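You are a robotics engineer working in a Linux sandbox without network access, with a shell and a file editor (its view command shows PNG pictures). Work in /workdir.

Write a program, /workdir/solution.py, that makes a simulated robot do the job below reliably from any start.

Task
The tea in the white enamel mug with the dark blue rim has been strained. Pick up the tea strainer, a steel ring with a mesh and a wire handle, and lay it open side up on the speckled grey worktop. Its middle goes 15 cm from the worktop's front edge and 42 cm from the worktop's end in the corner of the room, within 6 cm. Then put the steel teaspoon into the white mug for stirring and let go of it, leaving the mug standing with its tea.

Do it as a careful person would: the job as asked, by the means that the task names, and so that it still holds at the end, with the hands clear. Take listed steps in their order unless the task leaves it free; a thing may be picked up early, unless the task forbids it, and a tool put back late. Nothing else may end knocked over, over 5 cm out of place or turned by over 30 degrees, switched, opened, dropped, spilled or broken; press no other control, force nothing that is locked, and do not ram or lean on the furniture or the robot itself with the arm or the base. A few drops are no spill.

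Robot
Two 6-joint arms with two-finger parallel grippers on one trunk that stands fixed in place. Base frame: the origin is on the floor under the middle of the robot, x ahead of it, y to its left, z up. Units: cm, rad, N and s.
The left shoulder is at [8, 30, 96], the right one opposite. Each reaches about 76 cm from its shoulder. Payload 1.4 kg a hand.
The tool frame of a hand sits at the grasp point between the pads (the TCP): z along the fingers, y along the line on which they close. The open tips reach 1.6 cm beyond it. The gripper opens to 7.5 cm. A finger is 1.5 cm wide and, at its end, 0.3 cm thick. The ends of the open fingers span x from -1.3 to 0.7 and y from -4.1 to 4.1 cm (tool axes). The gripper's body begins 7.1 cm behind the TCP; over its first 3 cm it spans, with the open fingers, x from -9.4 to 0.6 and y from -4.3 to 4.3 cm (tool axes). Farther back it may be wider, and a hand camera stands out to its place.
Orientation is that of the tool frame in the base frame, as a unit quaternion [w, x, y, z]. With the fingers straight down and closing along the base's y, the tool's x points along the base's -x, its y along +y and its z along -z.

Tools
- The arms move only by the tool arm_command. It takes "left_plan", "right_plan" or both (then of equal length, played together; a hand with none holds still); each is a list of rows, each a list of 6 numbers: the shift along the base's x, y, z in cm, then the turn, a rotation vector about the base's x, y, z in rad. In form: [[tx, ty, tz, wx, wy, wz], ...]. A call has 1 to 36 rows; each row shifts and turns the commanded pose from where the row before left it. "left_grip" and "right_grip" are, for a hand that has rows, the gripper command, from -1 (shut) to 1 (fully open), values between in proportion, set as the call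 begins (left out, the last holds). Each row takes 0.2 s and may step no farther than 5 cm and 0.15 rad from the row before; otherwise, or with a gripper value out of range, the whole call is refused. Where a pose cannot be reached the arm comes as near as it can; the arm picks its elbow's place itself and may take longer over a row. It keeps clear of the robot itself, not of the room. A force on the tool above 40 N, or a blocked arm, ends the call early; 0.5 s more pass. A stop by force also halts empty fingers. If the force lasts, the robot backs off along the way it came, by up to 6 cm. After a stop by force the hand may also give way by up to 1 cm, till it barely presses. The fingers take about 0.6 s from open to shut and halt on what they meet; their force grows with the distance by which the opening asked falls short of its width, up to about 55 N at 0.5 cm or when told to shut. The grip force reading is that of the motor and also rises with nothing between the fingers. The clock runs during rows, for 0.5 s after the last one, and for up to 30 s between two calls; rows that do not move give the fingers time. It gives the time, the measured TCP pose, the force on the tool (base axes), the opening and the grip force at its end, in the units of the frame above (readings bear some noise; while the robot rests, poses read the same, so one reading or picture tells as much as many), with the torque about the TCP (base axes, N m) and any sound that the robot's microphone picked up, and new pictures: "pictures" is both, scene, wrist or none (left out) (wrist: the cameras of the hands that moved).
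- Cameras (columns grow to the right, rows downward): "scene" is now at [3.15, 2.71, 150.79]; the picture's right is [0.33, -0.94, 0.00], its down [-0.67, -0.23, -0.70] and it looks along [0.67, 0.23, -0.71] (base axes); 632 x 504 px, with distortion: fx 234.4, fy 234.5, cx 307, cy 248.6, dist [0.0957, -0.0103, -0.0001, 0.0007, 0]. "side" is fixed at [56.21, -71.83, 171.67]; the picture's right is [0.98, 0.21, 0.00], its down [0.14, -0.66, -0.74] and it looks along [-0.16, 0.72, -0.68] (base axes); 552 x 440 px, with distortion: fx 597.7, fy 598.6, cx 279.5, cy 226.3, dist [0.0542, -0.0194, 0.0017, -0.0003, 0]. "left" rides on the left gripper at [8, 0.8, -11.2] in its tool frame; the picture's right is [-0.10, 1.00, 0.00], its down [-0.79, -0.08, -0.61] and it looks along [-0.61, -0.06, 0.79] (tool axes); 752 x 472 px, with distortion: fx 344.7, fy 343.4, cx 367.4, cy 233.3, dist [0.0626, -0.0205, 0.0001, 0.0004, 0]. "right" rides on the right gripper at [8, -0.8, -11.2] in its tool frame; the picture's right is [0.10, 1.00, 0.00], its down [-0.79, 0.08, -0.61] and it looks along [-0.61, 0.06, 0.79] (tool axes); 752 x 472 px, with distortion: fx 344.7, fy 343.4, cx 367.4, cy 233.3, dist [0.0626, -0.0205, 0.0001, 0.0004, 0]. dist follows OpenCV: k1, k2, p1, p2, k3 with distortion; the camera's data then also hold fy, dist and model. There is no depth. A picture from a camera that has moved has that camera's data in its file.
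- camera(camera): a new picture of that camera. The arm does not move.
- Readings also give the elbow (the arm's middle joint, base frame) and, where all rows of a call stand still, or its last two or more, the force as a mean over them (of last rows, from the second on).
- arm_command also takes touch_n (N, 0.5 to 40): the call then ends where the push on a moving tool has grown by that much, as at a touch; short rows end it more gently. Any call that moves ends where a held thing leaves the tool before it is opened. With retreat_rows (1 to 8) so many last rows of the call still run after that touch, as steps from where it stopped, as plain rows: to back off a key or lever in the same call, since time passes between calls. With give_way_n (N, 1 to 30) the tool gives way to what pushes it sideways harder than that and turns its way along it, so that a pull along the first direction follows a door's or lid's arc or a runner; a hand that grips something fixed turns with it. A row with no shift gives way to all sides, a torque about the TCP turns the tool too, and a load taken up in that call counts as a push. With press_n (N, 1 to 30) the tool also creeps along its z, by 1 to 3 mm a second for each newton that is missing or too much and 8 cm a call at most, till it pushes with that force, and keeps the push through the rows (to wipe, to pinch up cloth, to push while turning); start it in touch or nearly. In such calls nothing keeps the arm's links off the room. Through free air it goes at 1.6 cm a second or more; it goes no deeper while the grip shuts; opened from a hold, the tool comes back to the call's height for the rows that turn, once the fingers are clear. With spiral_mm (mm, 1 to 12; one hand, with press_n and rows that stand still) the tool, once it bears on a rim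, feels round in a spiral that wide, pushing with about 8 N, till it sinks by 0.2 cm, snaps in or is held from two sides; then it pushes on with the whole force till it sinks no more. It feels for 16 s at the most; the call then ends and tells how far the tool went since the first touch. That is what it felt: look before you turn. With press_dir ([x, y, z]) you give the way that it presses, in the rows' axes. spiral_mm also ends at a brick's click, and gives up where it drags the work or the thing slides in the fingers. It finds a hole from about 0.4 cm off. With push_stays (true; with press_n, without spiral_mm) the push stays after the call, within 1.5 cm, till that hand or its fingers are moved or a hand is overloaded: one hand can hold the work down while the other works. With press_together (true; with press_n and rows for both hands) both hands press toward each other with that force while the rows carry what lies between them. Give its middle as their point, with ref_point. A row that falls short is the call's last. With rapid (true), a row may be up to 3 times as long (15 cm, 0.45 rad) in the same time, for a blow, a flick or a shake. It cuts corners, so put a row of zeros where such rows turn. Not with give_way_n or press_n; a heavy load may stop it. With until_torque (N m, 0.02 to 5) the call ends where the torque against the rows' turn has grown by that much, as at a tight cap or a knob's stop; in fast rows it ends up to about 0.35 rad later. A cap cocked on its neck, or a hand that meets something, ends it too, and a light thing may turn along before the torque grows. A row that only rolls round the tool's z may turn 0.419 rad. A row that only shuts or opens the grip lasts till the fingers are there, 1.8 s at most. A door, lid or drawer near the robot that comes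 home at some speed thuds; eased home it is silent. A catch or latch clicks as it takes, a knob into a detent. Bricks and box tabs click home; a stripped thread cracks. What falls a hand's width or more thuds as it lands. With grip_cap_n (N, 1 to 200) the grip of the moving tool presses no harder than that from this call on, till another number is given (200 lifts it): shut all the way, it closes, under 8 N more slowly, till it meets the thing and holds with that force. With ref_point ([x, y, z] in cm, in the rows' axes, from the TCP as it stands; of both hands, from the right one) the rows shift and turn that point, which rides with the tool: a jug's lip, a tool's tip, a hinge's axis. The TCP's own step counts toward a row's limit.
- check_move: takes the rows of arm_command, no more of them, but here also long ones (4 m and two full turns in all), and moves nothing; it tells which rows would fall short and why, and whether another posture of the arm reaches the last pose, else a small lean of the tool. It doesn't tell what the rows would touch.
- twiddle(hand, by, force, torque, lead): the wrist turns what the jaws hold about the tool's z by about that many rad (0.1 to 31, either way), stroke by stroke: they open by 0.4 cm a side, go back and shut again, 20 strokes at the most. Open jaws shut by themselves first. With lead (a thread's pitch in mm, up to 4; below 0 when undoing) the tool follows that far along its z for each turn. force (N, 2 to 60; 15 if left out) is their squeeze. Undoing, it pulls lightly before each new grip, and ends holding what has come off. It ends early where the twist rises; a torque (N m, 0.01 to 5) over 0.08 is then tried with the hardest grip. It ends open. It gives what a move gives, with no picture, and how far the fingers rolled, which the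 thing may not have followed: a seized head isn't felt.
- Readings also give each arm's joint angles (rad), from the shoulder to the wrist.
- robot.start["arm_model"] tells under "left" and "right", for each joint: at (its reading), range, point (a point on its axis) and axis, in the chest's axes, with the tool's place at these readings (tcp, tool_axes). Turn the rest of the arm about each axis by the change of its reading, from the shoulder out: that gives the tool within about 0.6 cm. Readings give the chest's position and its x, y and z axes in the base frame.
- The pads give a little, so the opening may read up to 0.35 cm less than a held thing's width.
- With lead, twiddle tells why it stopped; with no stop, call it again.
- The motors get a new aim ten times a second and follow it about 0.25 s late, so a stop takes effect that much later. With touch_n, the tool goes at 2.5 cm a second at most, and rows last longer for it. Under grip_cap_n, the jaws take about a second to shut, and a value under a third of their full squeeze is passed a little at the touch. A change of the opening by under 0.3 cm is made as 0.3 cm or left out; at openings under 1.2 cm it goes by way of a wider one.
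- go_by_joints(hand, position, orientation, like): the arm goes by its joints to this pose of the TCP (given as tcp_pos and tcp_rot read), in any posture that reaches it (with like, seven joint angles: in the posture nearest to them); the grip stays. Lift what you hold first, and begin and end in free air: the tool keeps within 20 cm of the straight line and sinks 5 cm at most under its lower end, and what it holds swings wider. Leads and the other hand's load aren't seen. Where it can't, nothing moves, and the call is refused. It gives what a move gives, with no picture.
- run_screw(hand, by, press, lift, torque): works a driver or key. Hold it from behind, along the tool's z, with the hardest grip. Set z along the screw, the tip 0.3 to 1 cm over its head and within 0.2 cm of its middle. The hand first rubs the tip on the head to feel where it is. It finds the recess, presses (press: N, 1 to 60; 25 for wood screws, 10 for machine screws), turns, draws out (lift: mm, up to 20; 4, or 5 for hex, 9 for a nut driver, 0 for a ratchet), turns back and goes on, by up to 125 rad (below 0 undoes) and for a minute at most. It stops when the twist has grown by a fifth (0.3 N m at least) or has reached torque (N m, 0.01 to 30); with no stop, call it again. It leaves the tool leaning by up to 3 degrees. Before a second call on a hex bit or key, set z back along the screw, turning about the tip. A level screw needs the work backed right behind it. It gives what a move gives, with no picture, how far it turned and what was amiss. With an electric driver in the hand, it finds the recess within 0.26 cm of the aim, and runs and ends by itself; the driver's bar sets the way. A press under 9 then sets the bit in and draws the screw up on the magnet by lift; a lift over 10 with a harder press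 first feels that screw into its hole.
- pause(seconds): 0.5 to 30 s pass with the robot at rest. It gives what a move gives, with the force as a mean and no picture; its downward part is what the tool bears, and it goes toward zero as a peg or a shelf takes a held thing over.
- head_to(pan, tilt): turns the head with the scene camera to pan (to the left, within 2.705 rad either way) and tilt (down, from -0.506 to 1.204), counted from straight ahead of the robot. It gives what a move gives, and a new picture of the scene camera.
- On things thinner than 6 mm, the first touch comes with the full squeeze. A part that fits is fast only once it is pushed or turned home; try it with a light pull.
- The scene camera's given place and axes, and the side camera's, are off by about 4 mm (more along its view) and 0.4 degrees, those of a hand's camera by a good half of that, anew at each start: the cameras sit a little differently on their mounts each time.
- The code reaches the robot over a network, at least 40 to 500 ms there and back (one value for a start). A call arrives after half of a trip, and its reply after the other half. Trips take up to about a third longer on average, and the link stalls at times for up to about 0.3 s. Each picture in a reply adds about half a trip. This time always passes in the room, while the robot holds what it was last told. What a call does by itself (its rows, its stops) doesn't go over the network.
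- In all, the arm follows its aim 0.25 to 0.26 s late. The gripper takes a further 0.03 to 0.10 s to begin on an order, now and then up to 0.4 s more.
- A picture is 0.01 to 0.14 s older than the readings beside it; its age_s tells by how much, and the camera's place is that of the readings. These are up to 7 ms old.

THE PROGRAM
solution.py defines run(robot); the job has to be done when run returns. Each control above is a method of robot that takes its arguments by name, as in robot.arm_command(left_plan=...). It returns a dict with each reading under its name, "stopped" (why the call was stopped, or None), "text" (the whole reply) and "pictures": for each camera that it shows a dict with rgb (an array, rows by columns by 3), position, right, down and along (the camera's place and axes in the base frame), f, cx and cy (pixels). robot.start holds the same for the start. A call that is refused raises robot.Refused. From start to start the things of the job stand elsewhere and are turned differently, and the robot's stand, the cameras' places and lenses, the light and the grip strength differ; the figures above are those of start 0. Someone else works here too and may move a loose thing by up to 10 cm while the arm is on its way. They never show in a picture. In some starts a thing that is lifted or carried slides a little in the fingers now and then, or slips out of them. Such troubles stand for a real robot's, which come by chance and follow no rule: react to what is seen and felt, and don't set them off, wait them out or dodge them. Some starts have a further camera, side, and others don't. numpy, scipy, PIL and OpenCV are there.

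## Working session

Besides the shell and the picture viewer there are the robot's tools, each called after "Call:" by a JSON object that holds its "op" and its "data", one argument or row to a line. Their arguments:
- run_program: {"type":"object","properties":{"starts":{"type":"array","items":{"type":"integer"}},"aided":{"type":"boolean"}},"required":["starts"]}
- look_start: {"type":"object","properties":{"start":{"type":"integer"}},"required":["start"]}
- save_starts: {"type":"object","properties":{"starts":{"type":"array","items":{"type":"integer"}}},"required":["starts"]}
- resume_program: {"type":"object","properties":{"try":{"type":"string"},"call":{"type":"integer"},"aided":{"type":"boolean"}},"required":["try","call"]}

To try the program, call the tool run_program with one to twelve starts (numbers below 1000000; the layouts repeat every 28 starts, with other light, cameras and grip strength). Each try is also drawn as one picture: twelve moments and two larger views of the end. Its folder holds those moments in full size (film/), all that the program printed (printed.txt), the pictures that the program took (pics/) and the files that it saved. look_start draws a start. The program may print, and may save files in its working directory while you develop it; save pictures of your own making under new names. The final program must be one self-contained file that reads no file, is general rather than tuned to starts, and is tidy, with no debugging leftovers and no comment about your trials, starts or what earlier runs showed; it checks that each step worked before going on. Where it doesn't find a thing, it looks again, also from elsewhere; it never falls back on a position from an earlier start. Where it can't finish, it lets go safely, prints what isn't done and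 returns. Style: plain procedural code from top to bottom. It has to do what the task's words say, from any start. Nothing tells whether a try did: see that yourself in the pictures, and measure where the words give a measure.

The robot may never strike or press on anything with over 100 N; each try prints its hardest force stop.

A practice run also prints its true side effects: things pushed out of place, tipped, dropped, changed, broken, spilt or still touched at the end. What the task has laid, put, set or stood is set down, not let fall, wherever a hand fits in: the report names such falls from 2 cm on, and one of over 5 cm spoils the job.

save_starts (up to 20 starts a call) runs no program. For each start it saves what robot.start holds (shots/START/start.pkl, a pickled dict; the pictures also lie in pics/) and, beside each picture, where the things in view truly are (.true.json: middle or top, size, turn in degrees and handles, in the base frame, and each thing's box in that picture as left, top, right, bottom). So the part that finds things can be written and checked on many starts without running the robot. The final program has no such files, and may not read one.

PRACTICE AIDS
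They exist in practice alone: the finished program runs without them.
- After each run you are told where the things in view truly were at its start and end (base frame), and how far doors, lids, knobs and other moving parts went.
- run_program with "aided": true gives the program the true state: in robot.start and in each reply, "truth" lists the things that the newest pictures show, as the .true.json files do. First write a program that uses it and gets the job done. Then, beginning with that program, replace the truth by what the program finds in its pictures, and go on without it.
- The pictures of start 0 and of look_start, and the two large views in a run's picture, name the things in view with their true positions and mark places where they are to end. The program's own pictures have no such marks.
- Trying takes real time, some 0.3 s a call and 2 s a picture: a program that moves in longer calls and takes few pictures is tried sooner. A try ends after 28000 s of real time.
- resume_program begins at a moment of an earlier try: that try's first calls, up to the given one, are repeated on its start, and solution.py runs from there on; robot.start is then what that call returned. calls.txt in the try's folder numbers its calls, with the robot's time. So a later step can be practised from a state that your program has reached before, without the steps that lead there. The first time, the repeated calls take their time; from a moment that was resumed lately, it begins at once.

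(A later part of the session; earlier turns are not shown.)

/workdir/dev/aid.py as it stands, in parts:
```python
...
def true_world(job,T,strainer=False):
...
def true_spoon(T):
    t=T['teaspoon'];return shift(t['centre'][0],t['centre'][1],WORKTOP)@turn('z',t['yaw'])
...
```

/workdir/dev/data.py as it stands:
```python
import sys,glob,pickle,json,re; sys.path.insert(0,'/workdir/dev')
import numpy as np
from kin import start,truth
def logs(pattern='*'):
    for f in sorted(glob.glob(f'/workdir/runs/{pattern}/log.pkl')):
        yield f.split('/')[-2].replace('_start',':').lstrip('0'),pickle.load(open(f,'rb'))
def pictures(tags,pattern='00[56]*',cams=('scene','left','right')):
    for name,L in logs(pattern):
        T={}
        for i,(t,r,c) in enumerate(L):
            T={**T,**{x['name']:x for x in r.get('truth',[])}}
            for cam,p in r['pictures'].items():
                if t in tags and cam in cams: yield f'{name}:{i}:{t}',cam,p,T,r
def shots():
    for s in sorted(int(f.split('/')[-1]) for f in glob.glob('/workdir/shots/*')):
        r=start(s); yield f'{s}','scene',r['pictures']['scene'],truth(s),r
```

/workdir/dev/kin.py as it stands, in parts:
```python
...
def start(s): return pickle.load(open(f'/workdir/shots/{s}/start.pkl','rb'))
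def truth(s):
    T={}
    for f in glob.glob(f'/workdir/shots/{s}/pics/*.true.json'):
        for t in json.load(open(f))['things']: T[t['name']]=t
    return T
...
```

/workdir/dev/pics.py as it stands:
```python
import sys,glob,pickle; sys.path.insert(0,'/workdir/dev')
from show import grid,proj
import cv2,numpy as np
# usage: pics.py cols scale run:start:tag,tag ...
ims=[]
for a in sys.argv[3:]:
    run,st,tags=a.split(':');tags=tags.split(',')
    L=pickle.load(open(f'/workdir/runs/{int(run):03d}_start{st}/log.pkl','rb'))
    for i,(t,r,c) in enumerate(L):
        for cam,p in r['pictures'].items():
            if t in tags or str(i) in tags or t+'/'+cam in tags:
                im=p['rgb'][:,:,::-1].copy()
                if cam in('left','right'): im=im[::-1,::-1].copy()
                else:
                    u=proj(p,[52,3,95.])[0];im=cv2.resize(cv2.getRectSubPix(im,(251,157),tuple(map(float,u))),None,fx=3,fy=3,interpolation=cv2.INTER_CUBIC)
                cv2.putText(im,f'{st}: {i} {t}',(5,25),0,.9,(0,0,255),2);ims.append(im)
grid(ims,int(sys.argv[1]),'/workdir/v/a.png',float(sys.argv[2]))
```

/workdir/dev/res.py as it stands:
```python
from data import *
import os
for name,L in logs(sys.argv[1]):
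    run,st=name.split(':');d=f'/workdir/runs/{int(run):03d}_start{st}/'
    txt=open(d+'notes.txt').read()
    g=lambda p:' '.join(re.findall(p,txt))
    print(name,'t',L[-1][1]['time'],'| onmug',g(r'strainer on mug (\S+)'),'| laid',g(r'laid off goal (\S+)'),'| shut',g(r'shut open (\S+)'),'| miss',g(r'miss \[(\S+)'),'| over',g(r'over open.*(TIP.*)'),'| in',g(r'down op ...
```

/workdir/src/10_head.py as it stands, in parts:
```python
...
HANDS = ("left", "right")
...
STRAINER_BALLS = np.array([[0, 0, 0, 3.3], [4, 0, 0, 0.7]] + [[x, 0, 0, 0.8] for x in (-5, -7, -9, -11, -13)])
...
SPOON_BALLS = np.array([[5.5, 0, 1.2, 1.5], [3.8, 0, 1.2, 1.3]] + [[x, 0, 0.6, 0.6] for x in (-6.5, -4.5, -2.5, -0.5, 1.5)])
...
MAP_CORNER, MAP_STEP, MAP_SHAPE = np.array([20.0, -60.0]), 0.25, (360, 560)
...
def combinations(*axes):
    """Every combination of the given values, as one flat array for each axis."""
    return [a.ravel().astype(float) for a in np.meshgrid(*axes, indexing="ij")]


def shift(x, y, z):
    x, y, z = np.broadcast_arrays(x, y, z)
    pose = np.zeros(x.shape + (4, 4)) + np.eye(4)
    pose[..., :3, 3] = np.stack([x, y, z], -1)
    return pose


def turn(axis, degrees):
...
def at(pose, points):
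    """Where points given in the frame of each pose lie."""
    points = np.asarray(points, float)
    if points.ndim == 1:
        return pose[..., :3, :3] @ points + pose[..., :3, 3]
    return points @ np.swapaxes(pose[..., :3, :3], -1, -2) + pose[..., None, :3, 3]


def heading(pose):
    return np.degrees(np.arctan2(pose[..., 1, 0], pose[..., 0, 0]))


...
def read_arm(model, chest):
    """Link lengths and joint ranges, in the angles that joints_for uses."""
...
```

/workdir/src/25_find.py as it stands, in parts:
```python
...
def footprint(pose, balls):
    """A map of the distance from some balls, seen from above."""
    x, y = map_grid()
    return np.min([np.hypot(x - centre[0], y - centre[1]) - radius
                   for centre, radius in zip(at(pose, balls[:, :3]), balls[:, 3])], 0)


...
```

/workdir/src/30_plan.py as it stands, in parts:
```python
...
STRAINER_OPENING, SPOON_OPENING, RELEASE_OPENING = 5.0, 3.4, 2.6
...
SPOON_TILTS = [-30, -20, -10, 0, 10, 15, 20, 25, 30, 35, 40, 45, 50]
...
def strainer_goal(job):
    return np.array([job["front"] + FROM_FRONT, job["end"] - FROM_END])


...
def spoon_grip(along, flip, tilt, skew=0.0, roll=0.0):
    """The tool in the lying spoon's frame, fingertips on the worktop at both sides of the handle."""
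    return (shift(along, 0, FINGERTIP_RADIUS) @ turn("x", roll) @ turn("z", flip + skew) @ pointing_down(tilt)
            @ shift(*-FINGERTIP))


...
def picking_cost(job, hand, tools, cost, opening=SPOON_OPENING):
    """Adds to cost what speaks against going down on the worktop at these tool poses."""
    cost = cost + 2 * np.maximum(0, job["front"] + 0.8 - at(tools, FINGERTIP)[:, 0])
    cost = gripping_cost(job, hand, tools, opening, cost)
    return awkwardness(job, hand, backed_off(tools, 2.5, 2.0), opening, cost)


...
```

```bash
cd /workdir && sed -n '/laid off/,$p' runs/015_start12/notes.txt | head -32 | cut -c1-170; cd dev; python res.py '015*' | cut -c1-260; python - <<'E'
import cv2,glob,numpy as np
print(sorted(glob.glob('/workdir/runs/015_start12/film/*'))[-4:])
E
python pics.py 2 0.7 15:10:wide 15:12:hover,at
```

```text
  strainer off [0.8 0.1 -0.6 0.5 3 1.9] laid off goal 2.01
mug 0.37
spoon on worktop 0.51 [65.07 -11.33] 51.66
spoon plan [right -3.8 0 45 0 0 1.95 2.76]
  look right [-3 0 3 0 0] hid 0 steep 24.97 dist 24.15 cost 3.63
  see spoon 1 score 0.34 moved [-1.4 0.7 0.6 2.3 1.1 -4]
  see spoon 0.55 score 0.37 moved [-0.3 -0.2 0.1 -4.8 0.3 -0.1]
  touch [0.44 0.28 0.46 0.46 0.24 0.34 0.37 0.04 0.06] [2.9 1.6 2.4 3 1.7 1.4 1.5 3 5.5 7.2] lag 1.73
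  see spoon 1 score 0.1 moved [0.9 -0.3 0.1 -0.1 -5.4 2.5]
SETBACK 52 the spoon isn't where it was expected
mug 0.37
spoon on worktop 0.39 [71.21 -5.37] 53.69
spoon plan [right -3.8 0 50 -24 0 7.46 8.21]
  look right [-3 0 3 0 0] hid 0 steep 21.22 dist 24.28 cost 4.76
  see spoon 1 score 0.37 moved [-0 1.1 0.6 4.6 -0.9 -6.6]
  see spoon 0.55 score 0.36 moved [-0.4 0.3 0.2 -1.3 -0.4 -0.1]
  touch [0.8 0.63 0.51 0.17 0.07 0.01 0.05 0.02 0.02] [-0.2 1.4 2.7 1.1 2.1 4.9 4.5 3.7 4.9 6.7] lag 1.79
  see spoon 1 score 0.34 moved [0.4 -0.3 0.1 0.6 -0.5 -1.7]
  miss [-0.42 0.27] over worktop 0.48
  error [-0.98 1.05 0.6]
  76 shut open 0.15 Fz 3 true [71.8 -5.9 92.3] 31 89 off [-0.6 0.9 0.6]
SETBACK 76 the spoon has turned on edge in the fingers
  76 down open 0.15 Fz 3 true [71.8 -5.9 92.3] 31 89 off [-0.6 0.9 0.6]
  79 free open 2.36 Fz -2.2 true [71.8 -5.9 92] 32 110 off [2.5 2.4 -1.7]
mug 0.36
spoon on worktop 0.39 [72.07 -7.13] -165.21
SETBACK 82 no grip on the spoon is within reach
mug 0.38
spoon on worktop 0.39 [71.47 -7.28] -165.25
SETBACK 83 no grip on the spoon is within reach
mug 0.37
spoon on worktop 0.39 [71.97 -7.01] -153.38
15:10 t 94.8 | onmug 0.27 | laid 0.34 | shut 1.76 | miss  | over  | in  | seen 
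15:12 t 165.3 | onmug 0.19 | laid 2.01 | shut 1.75 0.15 | miss -0.42 | over  | in  | seen 
15:17 t 236.5 | onmug 0.22 | laid 1.42 1 | shut 1.64 0.48 0.61 | miss -1.93 0.13 -0.95 -0.04 | over TIP [0.7 -1 12.2] err [0.3 -1 1.5] | in [2.8 -1.1 3] | seen 0.24
15:23 t 165.6 | onmug 0.23 | laid 0.36 0.45 | shut 1.74 0.7 | miss -0.2 | over TIP [-0.3 0.1 9.2] err [-0.3 -0.1 -1.2] | in [1.1 1.4 1.4] | seen 0.32
15:26 t 266.6 | onmug 0.25 | laid 0.82 1.51 | shut 1.77 0 0.44 0.73 | miss 0.3 -2.29 -0.1 0 | over TIP [0.6 -0 9.6] err [0.9 0.3 -1.1] | in [-1.4 -1.7 0.7] | seen 0.46
15:3 t 151.0 | onmug 0.26 | laid 0.37 0.23 | shut 1.76 0.68 | miss 0.08 | over TIP [0.2 -0.8 11.1] err [-0 -0.6 0.4] | in [1.1 -0.8 1] | seen 0.48
15:4 t 227.3 | onmug 0.28 | laid 0.73 0.68 | shut 1.77 0.65 | miss 1.19 -1.34 1.4 | over TIP [0.3 -1.8 9.5] err [0.2 -1.8 -1.3] | in [1.7 -0.9 0.4] | seen 0.23
15:6 t 214.7 | onmug 0.28 | laid 0.91 0.9 | shut 1.76 0.68 | miss -0.45 | over TIP [0.2 -0.1 10.1] err [0.2 0.1 -0.1] | in [0.9 -0.4 1.1] | seen 0.46
15:7 t 223.7 | onmug 0.23 | laid 1.9 2.39 | shut 1.75 0.48 0.67 | miss -0.18 -0.76 -0.35 | over TIP [-0.1 -0.3 11.1] err [-0.2 -0.6 0.5] | in [0.4 0.4 0.8] | seen 0.38
15:8 t 231.1 | onmug 0.32 | laid 1.03 1.18 | shut 1.77 0.51 0.67 | miss -0.57 -0.09 | over TIP [0 -0.6 9.9] err [0.1 -0.8 -0.6] | in [-0.9 -1 0.6] | seen 0.36
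['/workdir/runs/015_start12/film/08_165s.png', '/workdir/runs/015_start12/film/09_207s.png', '/workdir/runs/015_start12/film/10_239s.png', '/workdir/runs/015_start12/film/11_260s.png']
```

View /workdir/v/a.png

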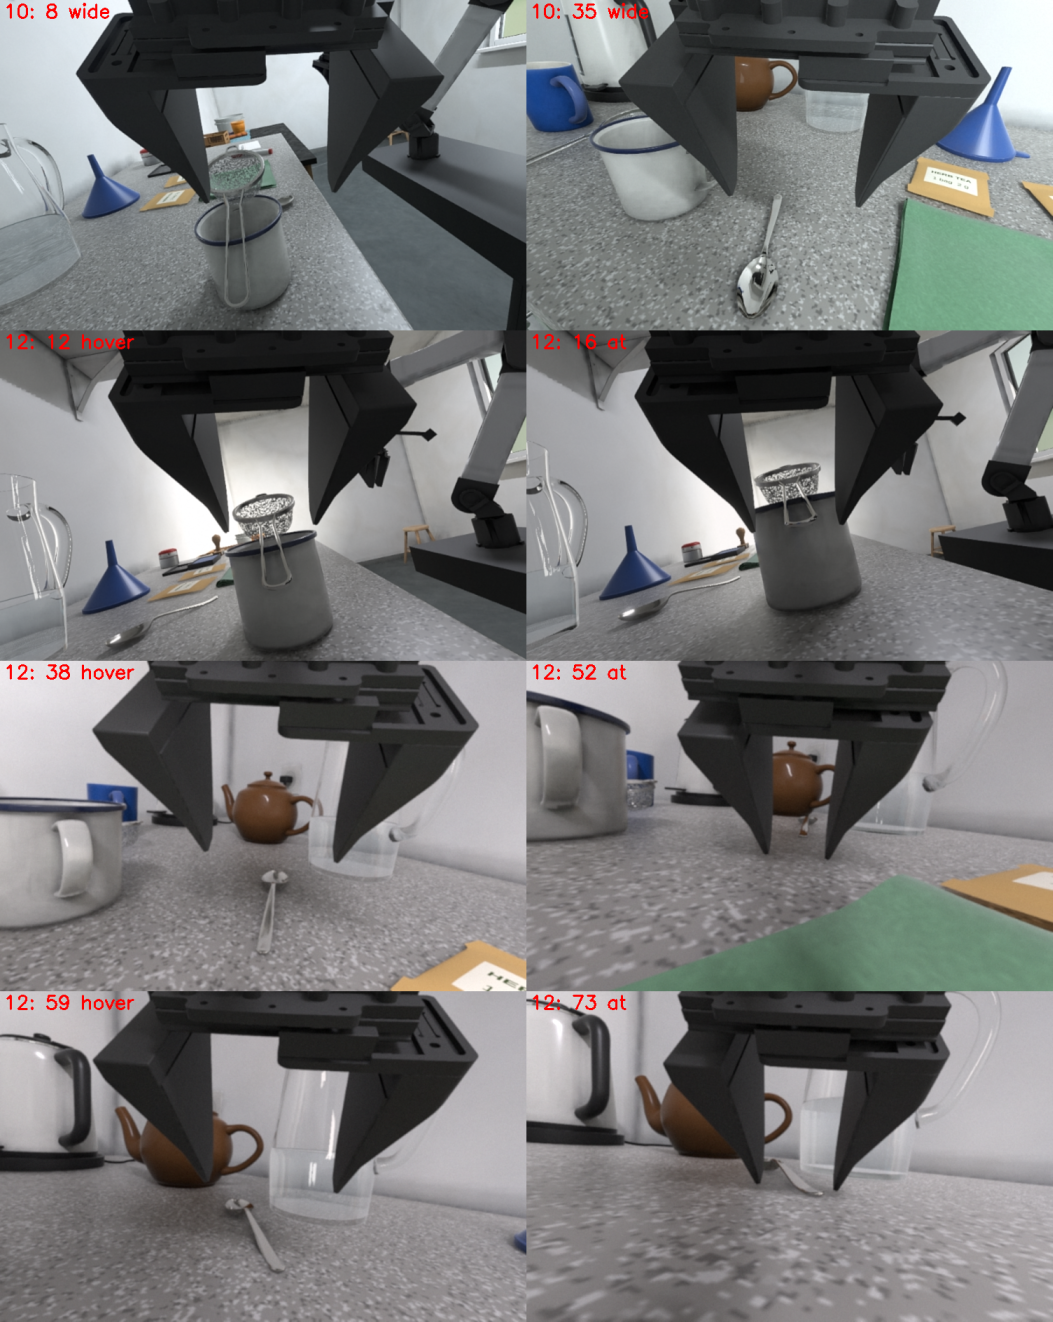

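```bash
cd /workdir/dev && cat > t17.py <<'E'
# which displaced spoons can be gripped at all, and how well
import lib,io
from lib import *
d=start(0);job={h:{**read_arm(d['arm_model'][h],np.array([0,0,96.])),'failed':[]} for h in HANDS}
def cases(n,seed=0):
    rng=np.random.default_rng(seed)
    for s in range(28):
        T=truth(s);true_world(job,T)
        g=strainer_goal(job);job['strainer room']=[(4.5,footprint(shift(g[0]+4.5,g[1],0),STRAINER_BALLS))]
        k=0
        while k<n:
            a=rng.uniform(0,6.283);r=rng.uniform(4,10)
            p=shift(r*np.cos(a),r*np.sin(a),0)@true_spoon(T)@turn('z',rng.normal(0,8))
            b=at(p,SPOON_BALLS[:,:3])
            if (np.linalg.norm(b[:,:2]-job['mug'][:2,3],axis=1)-SPOON_BALLS[:,3]).min()<4.3 or p[0,3]<job['front']+3: continue
            low=job['clutter'][2][1];c=((b[:,:2]-MAP_CORNER)/MAP_STEP).astype(int)
            if low[c[:,0],c[:,1]].min()<0: continue
            k+=1;yield s,p
if __name__=='__main__':
    along, flip, tilt, skew, roll, width = combinations([-6.2,-5.0, -3.8, -2.8, -1.2, 0.6,4.7], [0, 180], SPOON_TILTS, np.arange(-48, 49, 12), [-16, -8, 0, 8, 16], [SPOON_OPENING, 2.3])
    width=width+2*(along>4)
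    opening = np.where(along>4,width+np.abs(skew)/50,width / np.cos(np.radians(skew)) + 1.5 * np.abs(np.tan(np.radians(skew))))
    grips = spoon_grip(along, flip, tilt, skew, roll)
    out=[]
    for s,p in cases(8):
        ok=np.isfinite(np.minimum(*[picking_cost(job,h,p@grips,np.zeros(len(grips)),opening) for h in HANDS]))
        f=lambda m:np.abs(skew[ok&m]).min(initial=99)
        out.append([s,*p[:2,3],heading(p),p[0,3]-job['front'],np.linalg.norm(p[:2,3]-job['mug'][:2,3]),f((along>-6)&(along<4)),f(along<-6),f(along>4)])
    out=np.array(out);np.set_printoptions(suppress=True,linewidth=150)
    for k in (6,7,8): print(dict(zip(*[x.astype(int).tolist() for x in np.unique(out[:,k],return_counts=True)])))
    print(dict(zip(*[x.astype(int).tolist() for x in np.unique(out[:,6:].min(1),return_counts=True)])))
    print(out[out[:,6]>24].round().astype(int))
E
time python t17.py; python - <<'E'
from data import *
for name,L in logs('01[0-5]*'):
    P=[(i,x['centre'],x['yaw'],min(r['left_opening'],r['right_opening'])) for i,(t,r,c) in enumerate(L) for x in r['truth'] if x['name']=='teaspoon']
    c0=np.array(P[0][1])
    for k,(i,c,y,o) in enumerate(P):
        if np.linalg.norm(c-c0)>1.5:
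            if c[2]<91.9 and o>2:
                e=P[min(k+4,len(P)-1)];print(name,(e[1]-c0).round(1)[:2],e[2]-P[0][2],end='; ')
            break
E
```

```text
{0: 201, 12: 4, 24: 3, 36: 3, 99: 13}
{0: 178, 12: 8, 24: 1, 36: 2, 48: 1, 99: 34}
{0: 170, 12: 7, 24: 6, 36: 7, 48: 4, 99: 30}
{0: 211, 12: 3, 24: 3, 36: 3, 99: 4}
[[   3   50   -2   26   16    7   99    0    0]
 [   5   47  -16 -171    9   18   99    0    0]
 [   5   50   -5 -156   12    7   99   99    0]
 [   9   61    3  -19   13   11   99   99   99]
 [  10   53  -16 -175   14   23   99   99   99]
 [  11   72  -13 -130   34   26   99   99    0]
 [  11   73  -14 -129   35   28   99   99   24]
 [  13   54  -21 -176   20   21   99   99   99]
 [  13   42  -21 -178    8   19   99   99    0]
 [  24   62  -21 -177    9   27   99   99    0]
 [  26   71  -12  130   33   24   99   99   99]
 [  26   71  -13  142   33   25   36   99   48]
 [  26   68   -5  143   30   19   99   99    0]
 [  26   60  -10  130   22   13   36   36   36]
 [  26   67  -12  137   28   20   36   36   48]
 [  26   67   -3  138   29   17   99   99    0]]
10:0 [-0.1  6.4] -8.0; 10:23 [7.2 6.9] -4.0; 10:3 [ 0.3 -5.5] 3.0; 15:10 [2.3 6.9] -3.0; 15:12 [6.6 6.7] -1.0; 15:4 [-8.7  1.1] 11.0; 15:6 [5.5 1.1] 2.0; 
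real	0m57.035s
user	0m56.535s
sys	0m0.471s
```

```bash
cd /workdir/dev && cat > t18.py <<'E'
from t17 import *
def mk(*a):
    along, flip, tilt, skew, roll, width,aside = combinations(*a)
    width=width+2*(along>4)
    opening = np.where(along>4,width+np.abs(skew)/50,width / np.cos(np.radians(skew)) + 1.5 * np.abs(np.tan(np.radians(skew))))
    return shift(0,aside,0)@spoon_grip(along, flip, tilt, skew, roll),opening,np.c_[along, flip, tilt, skew, roll, width,aside]
S=np.arange(-48,49,12)
A=mk([-5.0, -3.8, -2.8, -1.2, 0.6], [0, 180], SPOON_TILTS, S, [-16, -8, 0, 8, 16], [2.3],[0])
B=mk([-6.2,4.7], [0, 180], SPOON_TILTS, S, [-16, -8, 0, 8, 16], [2.3],[0])
C=mk([0.6,1.6,4.7], [0, 180], SPOON_TILTS, S, [-48,-40,-32,-24,24,32,40,48], [2.3],[0])
D=mk([-6.2,-5.0, -3.8, -2.8, -1.2, 0.6,1.6], [0, 180], SPOON_TILTS, S, [-16, -8, 0, 8, 16], [2.3],[-.5,0,.5])
n=0
for s,p in cases(20,1):
    def best(G):
        c=np.minimum(*[picking_cost(job,h,p@G[0],np.abs(G[2][:,3])/12+np.abs(G[2][:,4])/12,G[1]) for h in HANDS])
        return G[2][np.argmin(c)][[0,2,3,4,6]].tolist() if np.isfinite(c.min()) else None
    n+=1
    if best(A) is None: print(s,p[:2,3].round(),heading(p).round(),best(B),best(C),best(D))
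print(n)
E
time python t18.py | sed 's/\.0//g'; grep -A22 'spoon plan' ../runs/015_start4/notes.txt | grep 'plan\|miss\|touch\|see\|shut' | cut -c1-150
```

```text
0 [ 52. -20.] -2 None [4.7, 40, 0, -40, 0] [-6.2, 10, 0, 0, 0.5]
0 [ 62. -21.] -4 None None None
11 [71. -7.] -121 [4.7, 50, -36, 0, 0] [4.7, 40, 0, 32, 0] None
11 [ 72. -10.] -139 [4.7, 50, -24, 0, 0] [4.7, 40, 0, 32, 0] None
11 [72. -9.] -138 [4.7, 45, -12, 16, 0] [4.7, 40, 0, 32, 0] None
13 [ 59. -20.] 179 None [1.6, 40, 0, 48, 0] None
13 [ 58. -21.] -175 None None None
17 [68. -7.] -166 [4.7, 50, 0, 0, 0] [4.7, 45, 0, -24, 0] [1.6, 50, 0, -16, 0.5]
17 [69. -4.] 179 None None None
17 [70. -5.] -176 None [0.6, 45, 0, -48, 0] None
17 [68. -6.] -165 [4.7, 50, 0, 0, 0] [4.7, 50, 0, -24, 0] None
18 [52. -6.] -17 [4.7, 25, 0, 16, 0] [4.7, 20, 0, 24, 0] [-6.2, 50, 0, 8, -0.5]
18 [52. -5.] -14 [4.7, 30, 0, 16, 0] [4.7, 20, 0, 24, 0] [-6.2, 50, 0, 8, -0.5]
19 [53. -2.] 54 [-6.2, 45, 0, 0, 0] [4.7, -20, -12, -48, 0] [-6.2, 45, 0, 0, 0.5]
24 [ 64. -21.] 172 [4.7, 45, 0, 0, 0] [4.7, 45, 0, 24, 0] None
24 [ 64. -21.] -178 [4.7, 40, 0, 0, 0] [4.7, 45, 0, 24, 0] None
25 [ 57. -15.] 177 None [4.7, -30, 12, 48, 0] [1.6, 35, 0, 16, -0.5]
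26 [69. -5.] 144 None [0.6, 0, -12, -48, 0] None
26 [70. -6.] 134 None [0.6, 0, 0, -48, 0] None
26 [71. -9.] 134 None [1.6, 0, 0, -48, 0] None
26 [73. -7.] 146 None [4.7, 50, -12, -48, 0] None
560
spoon plan [right -3.8 0 40 0 0 0.62 1.56]
  see spoon 1 score 0.43 moved [3.2 -1.4 0.8 3.2 -5.6 -8.6]
  see spoon 0.55 score 0.03 moved [-0.9 0.4 -0.1 -0.6 -0.8 2.7]
spoon plan [right -3.8 0 45 0 0 0.68 1.51]
  see spoon 1 score 0.31 moved [2.1 -0.9 1.5 2 -5.9 -2.9]
  see spoon 0.55 score 0.34 moved [-0 0.4 0.2 0.7 -1.4 0.5]
  touch [0.38 0.38 0.31 0.01 0.06] [1.7 2.2 2.2 4.7 7.3 9.1] lag 1.47
  see spoon 1 score 0.41 moved [-1.2 0.3 -0.1 4.3 -5.6 1.6]
  miss [1.19 -0.34] over worktop 1.97
  touch [0.18 0.24 0.04 0.05] [1 1.2 1.8 4.7 6.1] lag 1.05
  see spoon 1 score 0.36 moved [1.3 -0.3 0 2.5 -1.1 -0]
  miss [-1.34 0.27] over worktop 1.96
  touch [0.18 0.57 0.17 0.03 0.05] [1 2.3 2.7 4.4 6.3 8.7] lag 1.49
  see spoon 1 score 0.42 moved [-1.4 0.2 -0.1 -1.6 -5.6 -0.6]
  miss [1.4 -0.24] over worktop 1.95
  75 shut open 0.65 Fz 4.7 true [47 -6.9 91.7] 63 5 off [1.1 -0.1 -0.2]
real	0m53.229s
user	0m53.036s
sys	0m0.155s
```

```bash
cd /workdir/dev && python - <<'E'
from data import *
L=dict(logs('015_start12'))['15:12']
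for i in (74,75,76,77,78,79,80,82,90):
    for x in L[i][1]['truth']:
        if x['name']=='teaspoon': print(i,L[i][1]['right_opening'],{k:x[k] for k in ('centre','size','yaw','tilt','handles') if k in x})
E
python -c "
from PIL import Image
im=Image.open('/workdir/runs/015_start12/film/11_260s.png');print(im.size)"; grep -n . /workdir/runs/015_start12/calls.txt | sed -n '78,84p' | cut -c1-120
```

```text
74 1.56 {'centre': [70.8, -4.8, 91.7], 'size': [14.0, 2.9, 1.4], 'yaw': 46.0, 'tilt': 18, 'handles': [[69.5, -6.2, 91.7]]}
75 1.56 {'centre': [70.8, -4.8, 91.7], 'size': [14.0, 2.9, 1.4], 'yaw': 46.0, 'tilt': 18, 'handles': [[69.5, -6.2, 91.7]]}
76 0.15 {'centre': [71.8, -5.9, 92.3], 'size': [14.0, 2.9, 1.4], 'yaw': 31.0, 'tilt': 89, 'handles': [[70.1, -6.8, 92.0]]}
77 2.36 {'centre': [71.8, -5.9, 92.0], 'size': [14.0, 2.9, 1.4], 'yaw': 32.0, 'tilt': 110, 'handles': [[70.1, -6.9, 91.8]]}
78 2.36 {'centre': [71.8, -5.9, 92.0], 'size': [14.0, 2.9, 1.4], 'yaw': 32.0, 'tilt': 110, 'handles': [[70.1, -6.9, 91.8]]}
79 2.36 {'centre': [71.8, -5.9, 92.0], 'size': [14.0, 2.9, 1.4], 'yaw': 32.0, 'tilt': 110, 'handles': [[70.1, -6.9, 91.8]]}
80 2.36 {'centre': [71.8, -5.9, 92.0], 'size': [14.0, 2.9, 1.4], 'yaw': 32.0, 'tilt': 110, 'handles': [[70.1, -6.9, 91.8]]}
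82 7.49 {'centre': [71.8, -5.9, 92.0], 'size': [14.0, 2.9, 1.4], 'yaw': 32.0, 'tilt': 110, 'handles': [[70.1, -6.9, 91.8]]}
90 7.49 {'centre': [71.8, -5.9, 92.0], 'size': [14.0, 2.9, 1.4], 'yaw': 32.0, 'tilt': 110, 'handles': [[70.1, -6.9, 91.8]]}
(640, 400)
78:78 157.5 s arm_command
79:79 158.6 s arm_command
80:80 163.6 s arm_command
81:81 165.3 s arm_command
82:82 165.5 s camera
83:83 175.3 s camera
84:84 185.6 s camera
```

```bash
cd /workdir/dev && grep 'spoon plan\|miss\|shut\|down\|free' ../runs/015_start26/notes.txt | tail -n +4 | cut -c1-130; python - <<'E'
from data import *
a=[];b=[]
for name,L in logs('*'):
    for i,(t,r,c) in enumerate(L):
        for h in ('left','right'):
            if r[h+'_opening']<0.3 and t=='arm_command':
                s=[x for x in r['truth'] if x['name']=='teaspoon']
                if s and np.linalg.norm(np.array(s[0]['centre'])-r[h+'_tcp_pos'])<6.5 and s[0]['centre'][2]>92.1: a.append((name,r[h+'_opening'],r[h+'_grip_force']))
                elif r[h+'_opening']<.1: b.append((name,r[h+'_opening'],r[h+'_grip_force']))
import itertools
for x in (a,b):
    for k,g in itertools.groupby(x,lambda v:v[0]): print(k,' '.join(f'{o}/{f:.0f}' for _,o,f in list(g)[:7]),end=' | ')
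    print()
E
```

```text
spoon plan [right -3.8 180 45 48 -8 9.45 to 48.6 -16 -180 0 3.75 16.2]
  miss [0.3 -0.14] over worktop 1.02
  50 shut open 0 Fz 3.3 true [62.1 -12.4 91.7] -174 5 off [-2.3 -0.9 -0.5]
  50 down open 0 Fz 3.3 true [62.1 -12.4 91.7] -174 5 off [-2.3 -0.9 -0.5]
  53 free open 2.21 Fz -2.7 true [62.1 -12.5 91.7] -174 0 off [1.4 0 -2.1]
spoon plan [right 0.6 180 45 0 0 1.51 to 50.6 -16 -180 0 3.5 8.05]
  miss [-2.29 -0.51] over worktop 0.83
  miss [-0.1 0.37] over worktop 0.82
  85 shut open 0.44 Fz 2.7 true [62.3 -12.6 91.8] -176 10 off [-1.3 -0.5 -0.3]
  91 down open 0.42 Fz 4.2 true [49.8 -16.6 92.7] 176 19 off [-1.1 -0.7 -0.4]
  94 free open 3.43 Fz -2.9 true [50 -16.2 91.7] 177 5 off [2.6 -0.1 -4.8]
spoon plan [right -3.8 180 25 0 0 0.67 3.18]
  miss [0 -0.1] over worktop 0.39
  114 shut open 0.73 Fz 5.4 true [50.1 -16 91.7] 177 1 off [-0.2 -0.2 -0.2]
  121 down open 0.73 Fz 2.3 true [52.5 0.3 97.2] -139 52 off [0.5 -0.3 -1.2] TIP [-1.4 -1.7 0.7] err [0.1 -0.4 -1.1]
  124 free open 2.63 Fz -4.4 true [52.1 0 96.9] -139 53 off [3 2.5 -3] TIP [-1.8 -1.8 0.4] err [2.9 2.6 -3]
6:17 0.13/50 0.17/51 0.15/50 | 6:21 0.13/60 | 8:1 0.12/56 0.15/56 | 9:4 0.15/56 0.15/56 0.12/56 0.12/56 | 10:2 0.16/57 0.16/57 0.16/57 0.16/57 | 10:23 0.03/57 | 10:26 0.16/60 0.16/60 0.16/60 0.16/60 0.16/59 0.16/60 0.16/60 | 10:3 0.12/55 0.12/55 0.12/55 0.12/55 0.12/55 0.12/55 | 15:12 0.15/58 | 
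6:11 0.0/41 0.0/41 0.0/41 0.0/41 0.0/40 0.0/40 0.0/42 | 6:17 0.0/38 0.0/38 0.0/38 0.0/39 0.0/39 0.0/39 | 6:2 0.0/40 0.0/41 0.0/44 0.0/44 | 6:23 0.0/44 0.0/44 0.0/44 0.0/44 0.0/44 0.0/44 0.0/44 | 6:3 0.0/38 | 9:4 0.0/43 0.0/43 0.0/43 0.0/43 0.0/43 | 10:26 0.0/41 0.0/42 0.0/46 | 10:3 0.0/39 | 10:5 0.06/58 | 12:24 0.0/29 | 15:26 0.0/42 | 
```

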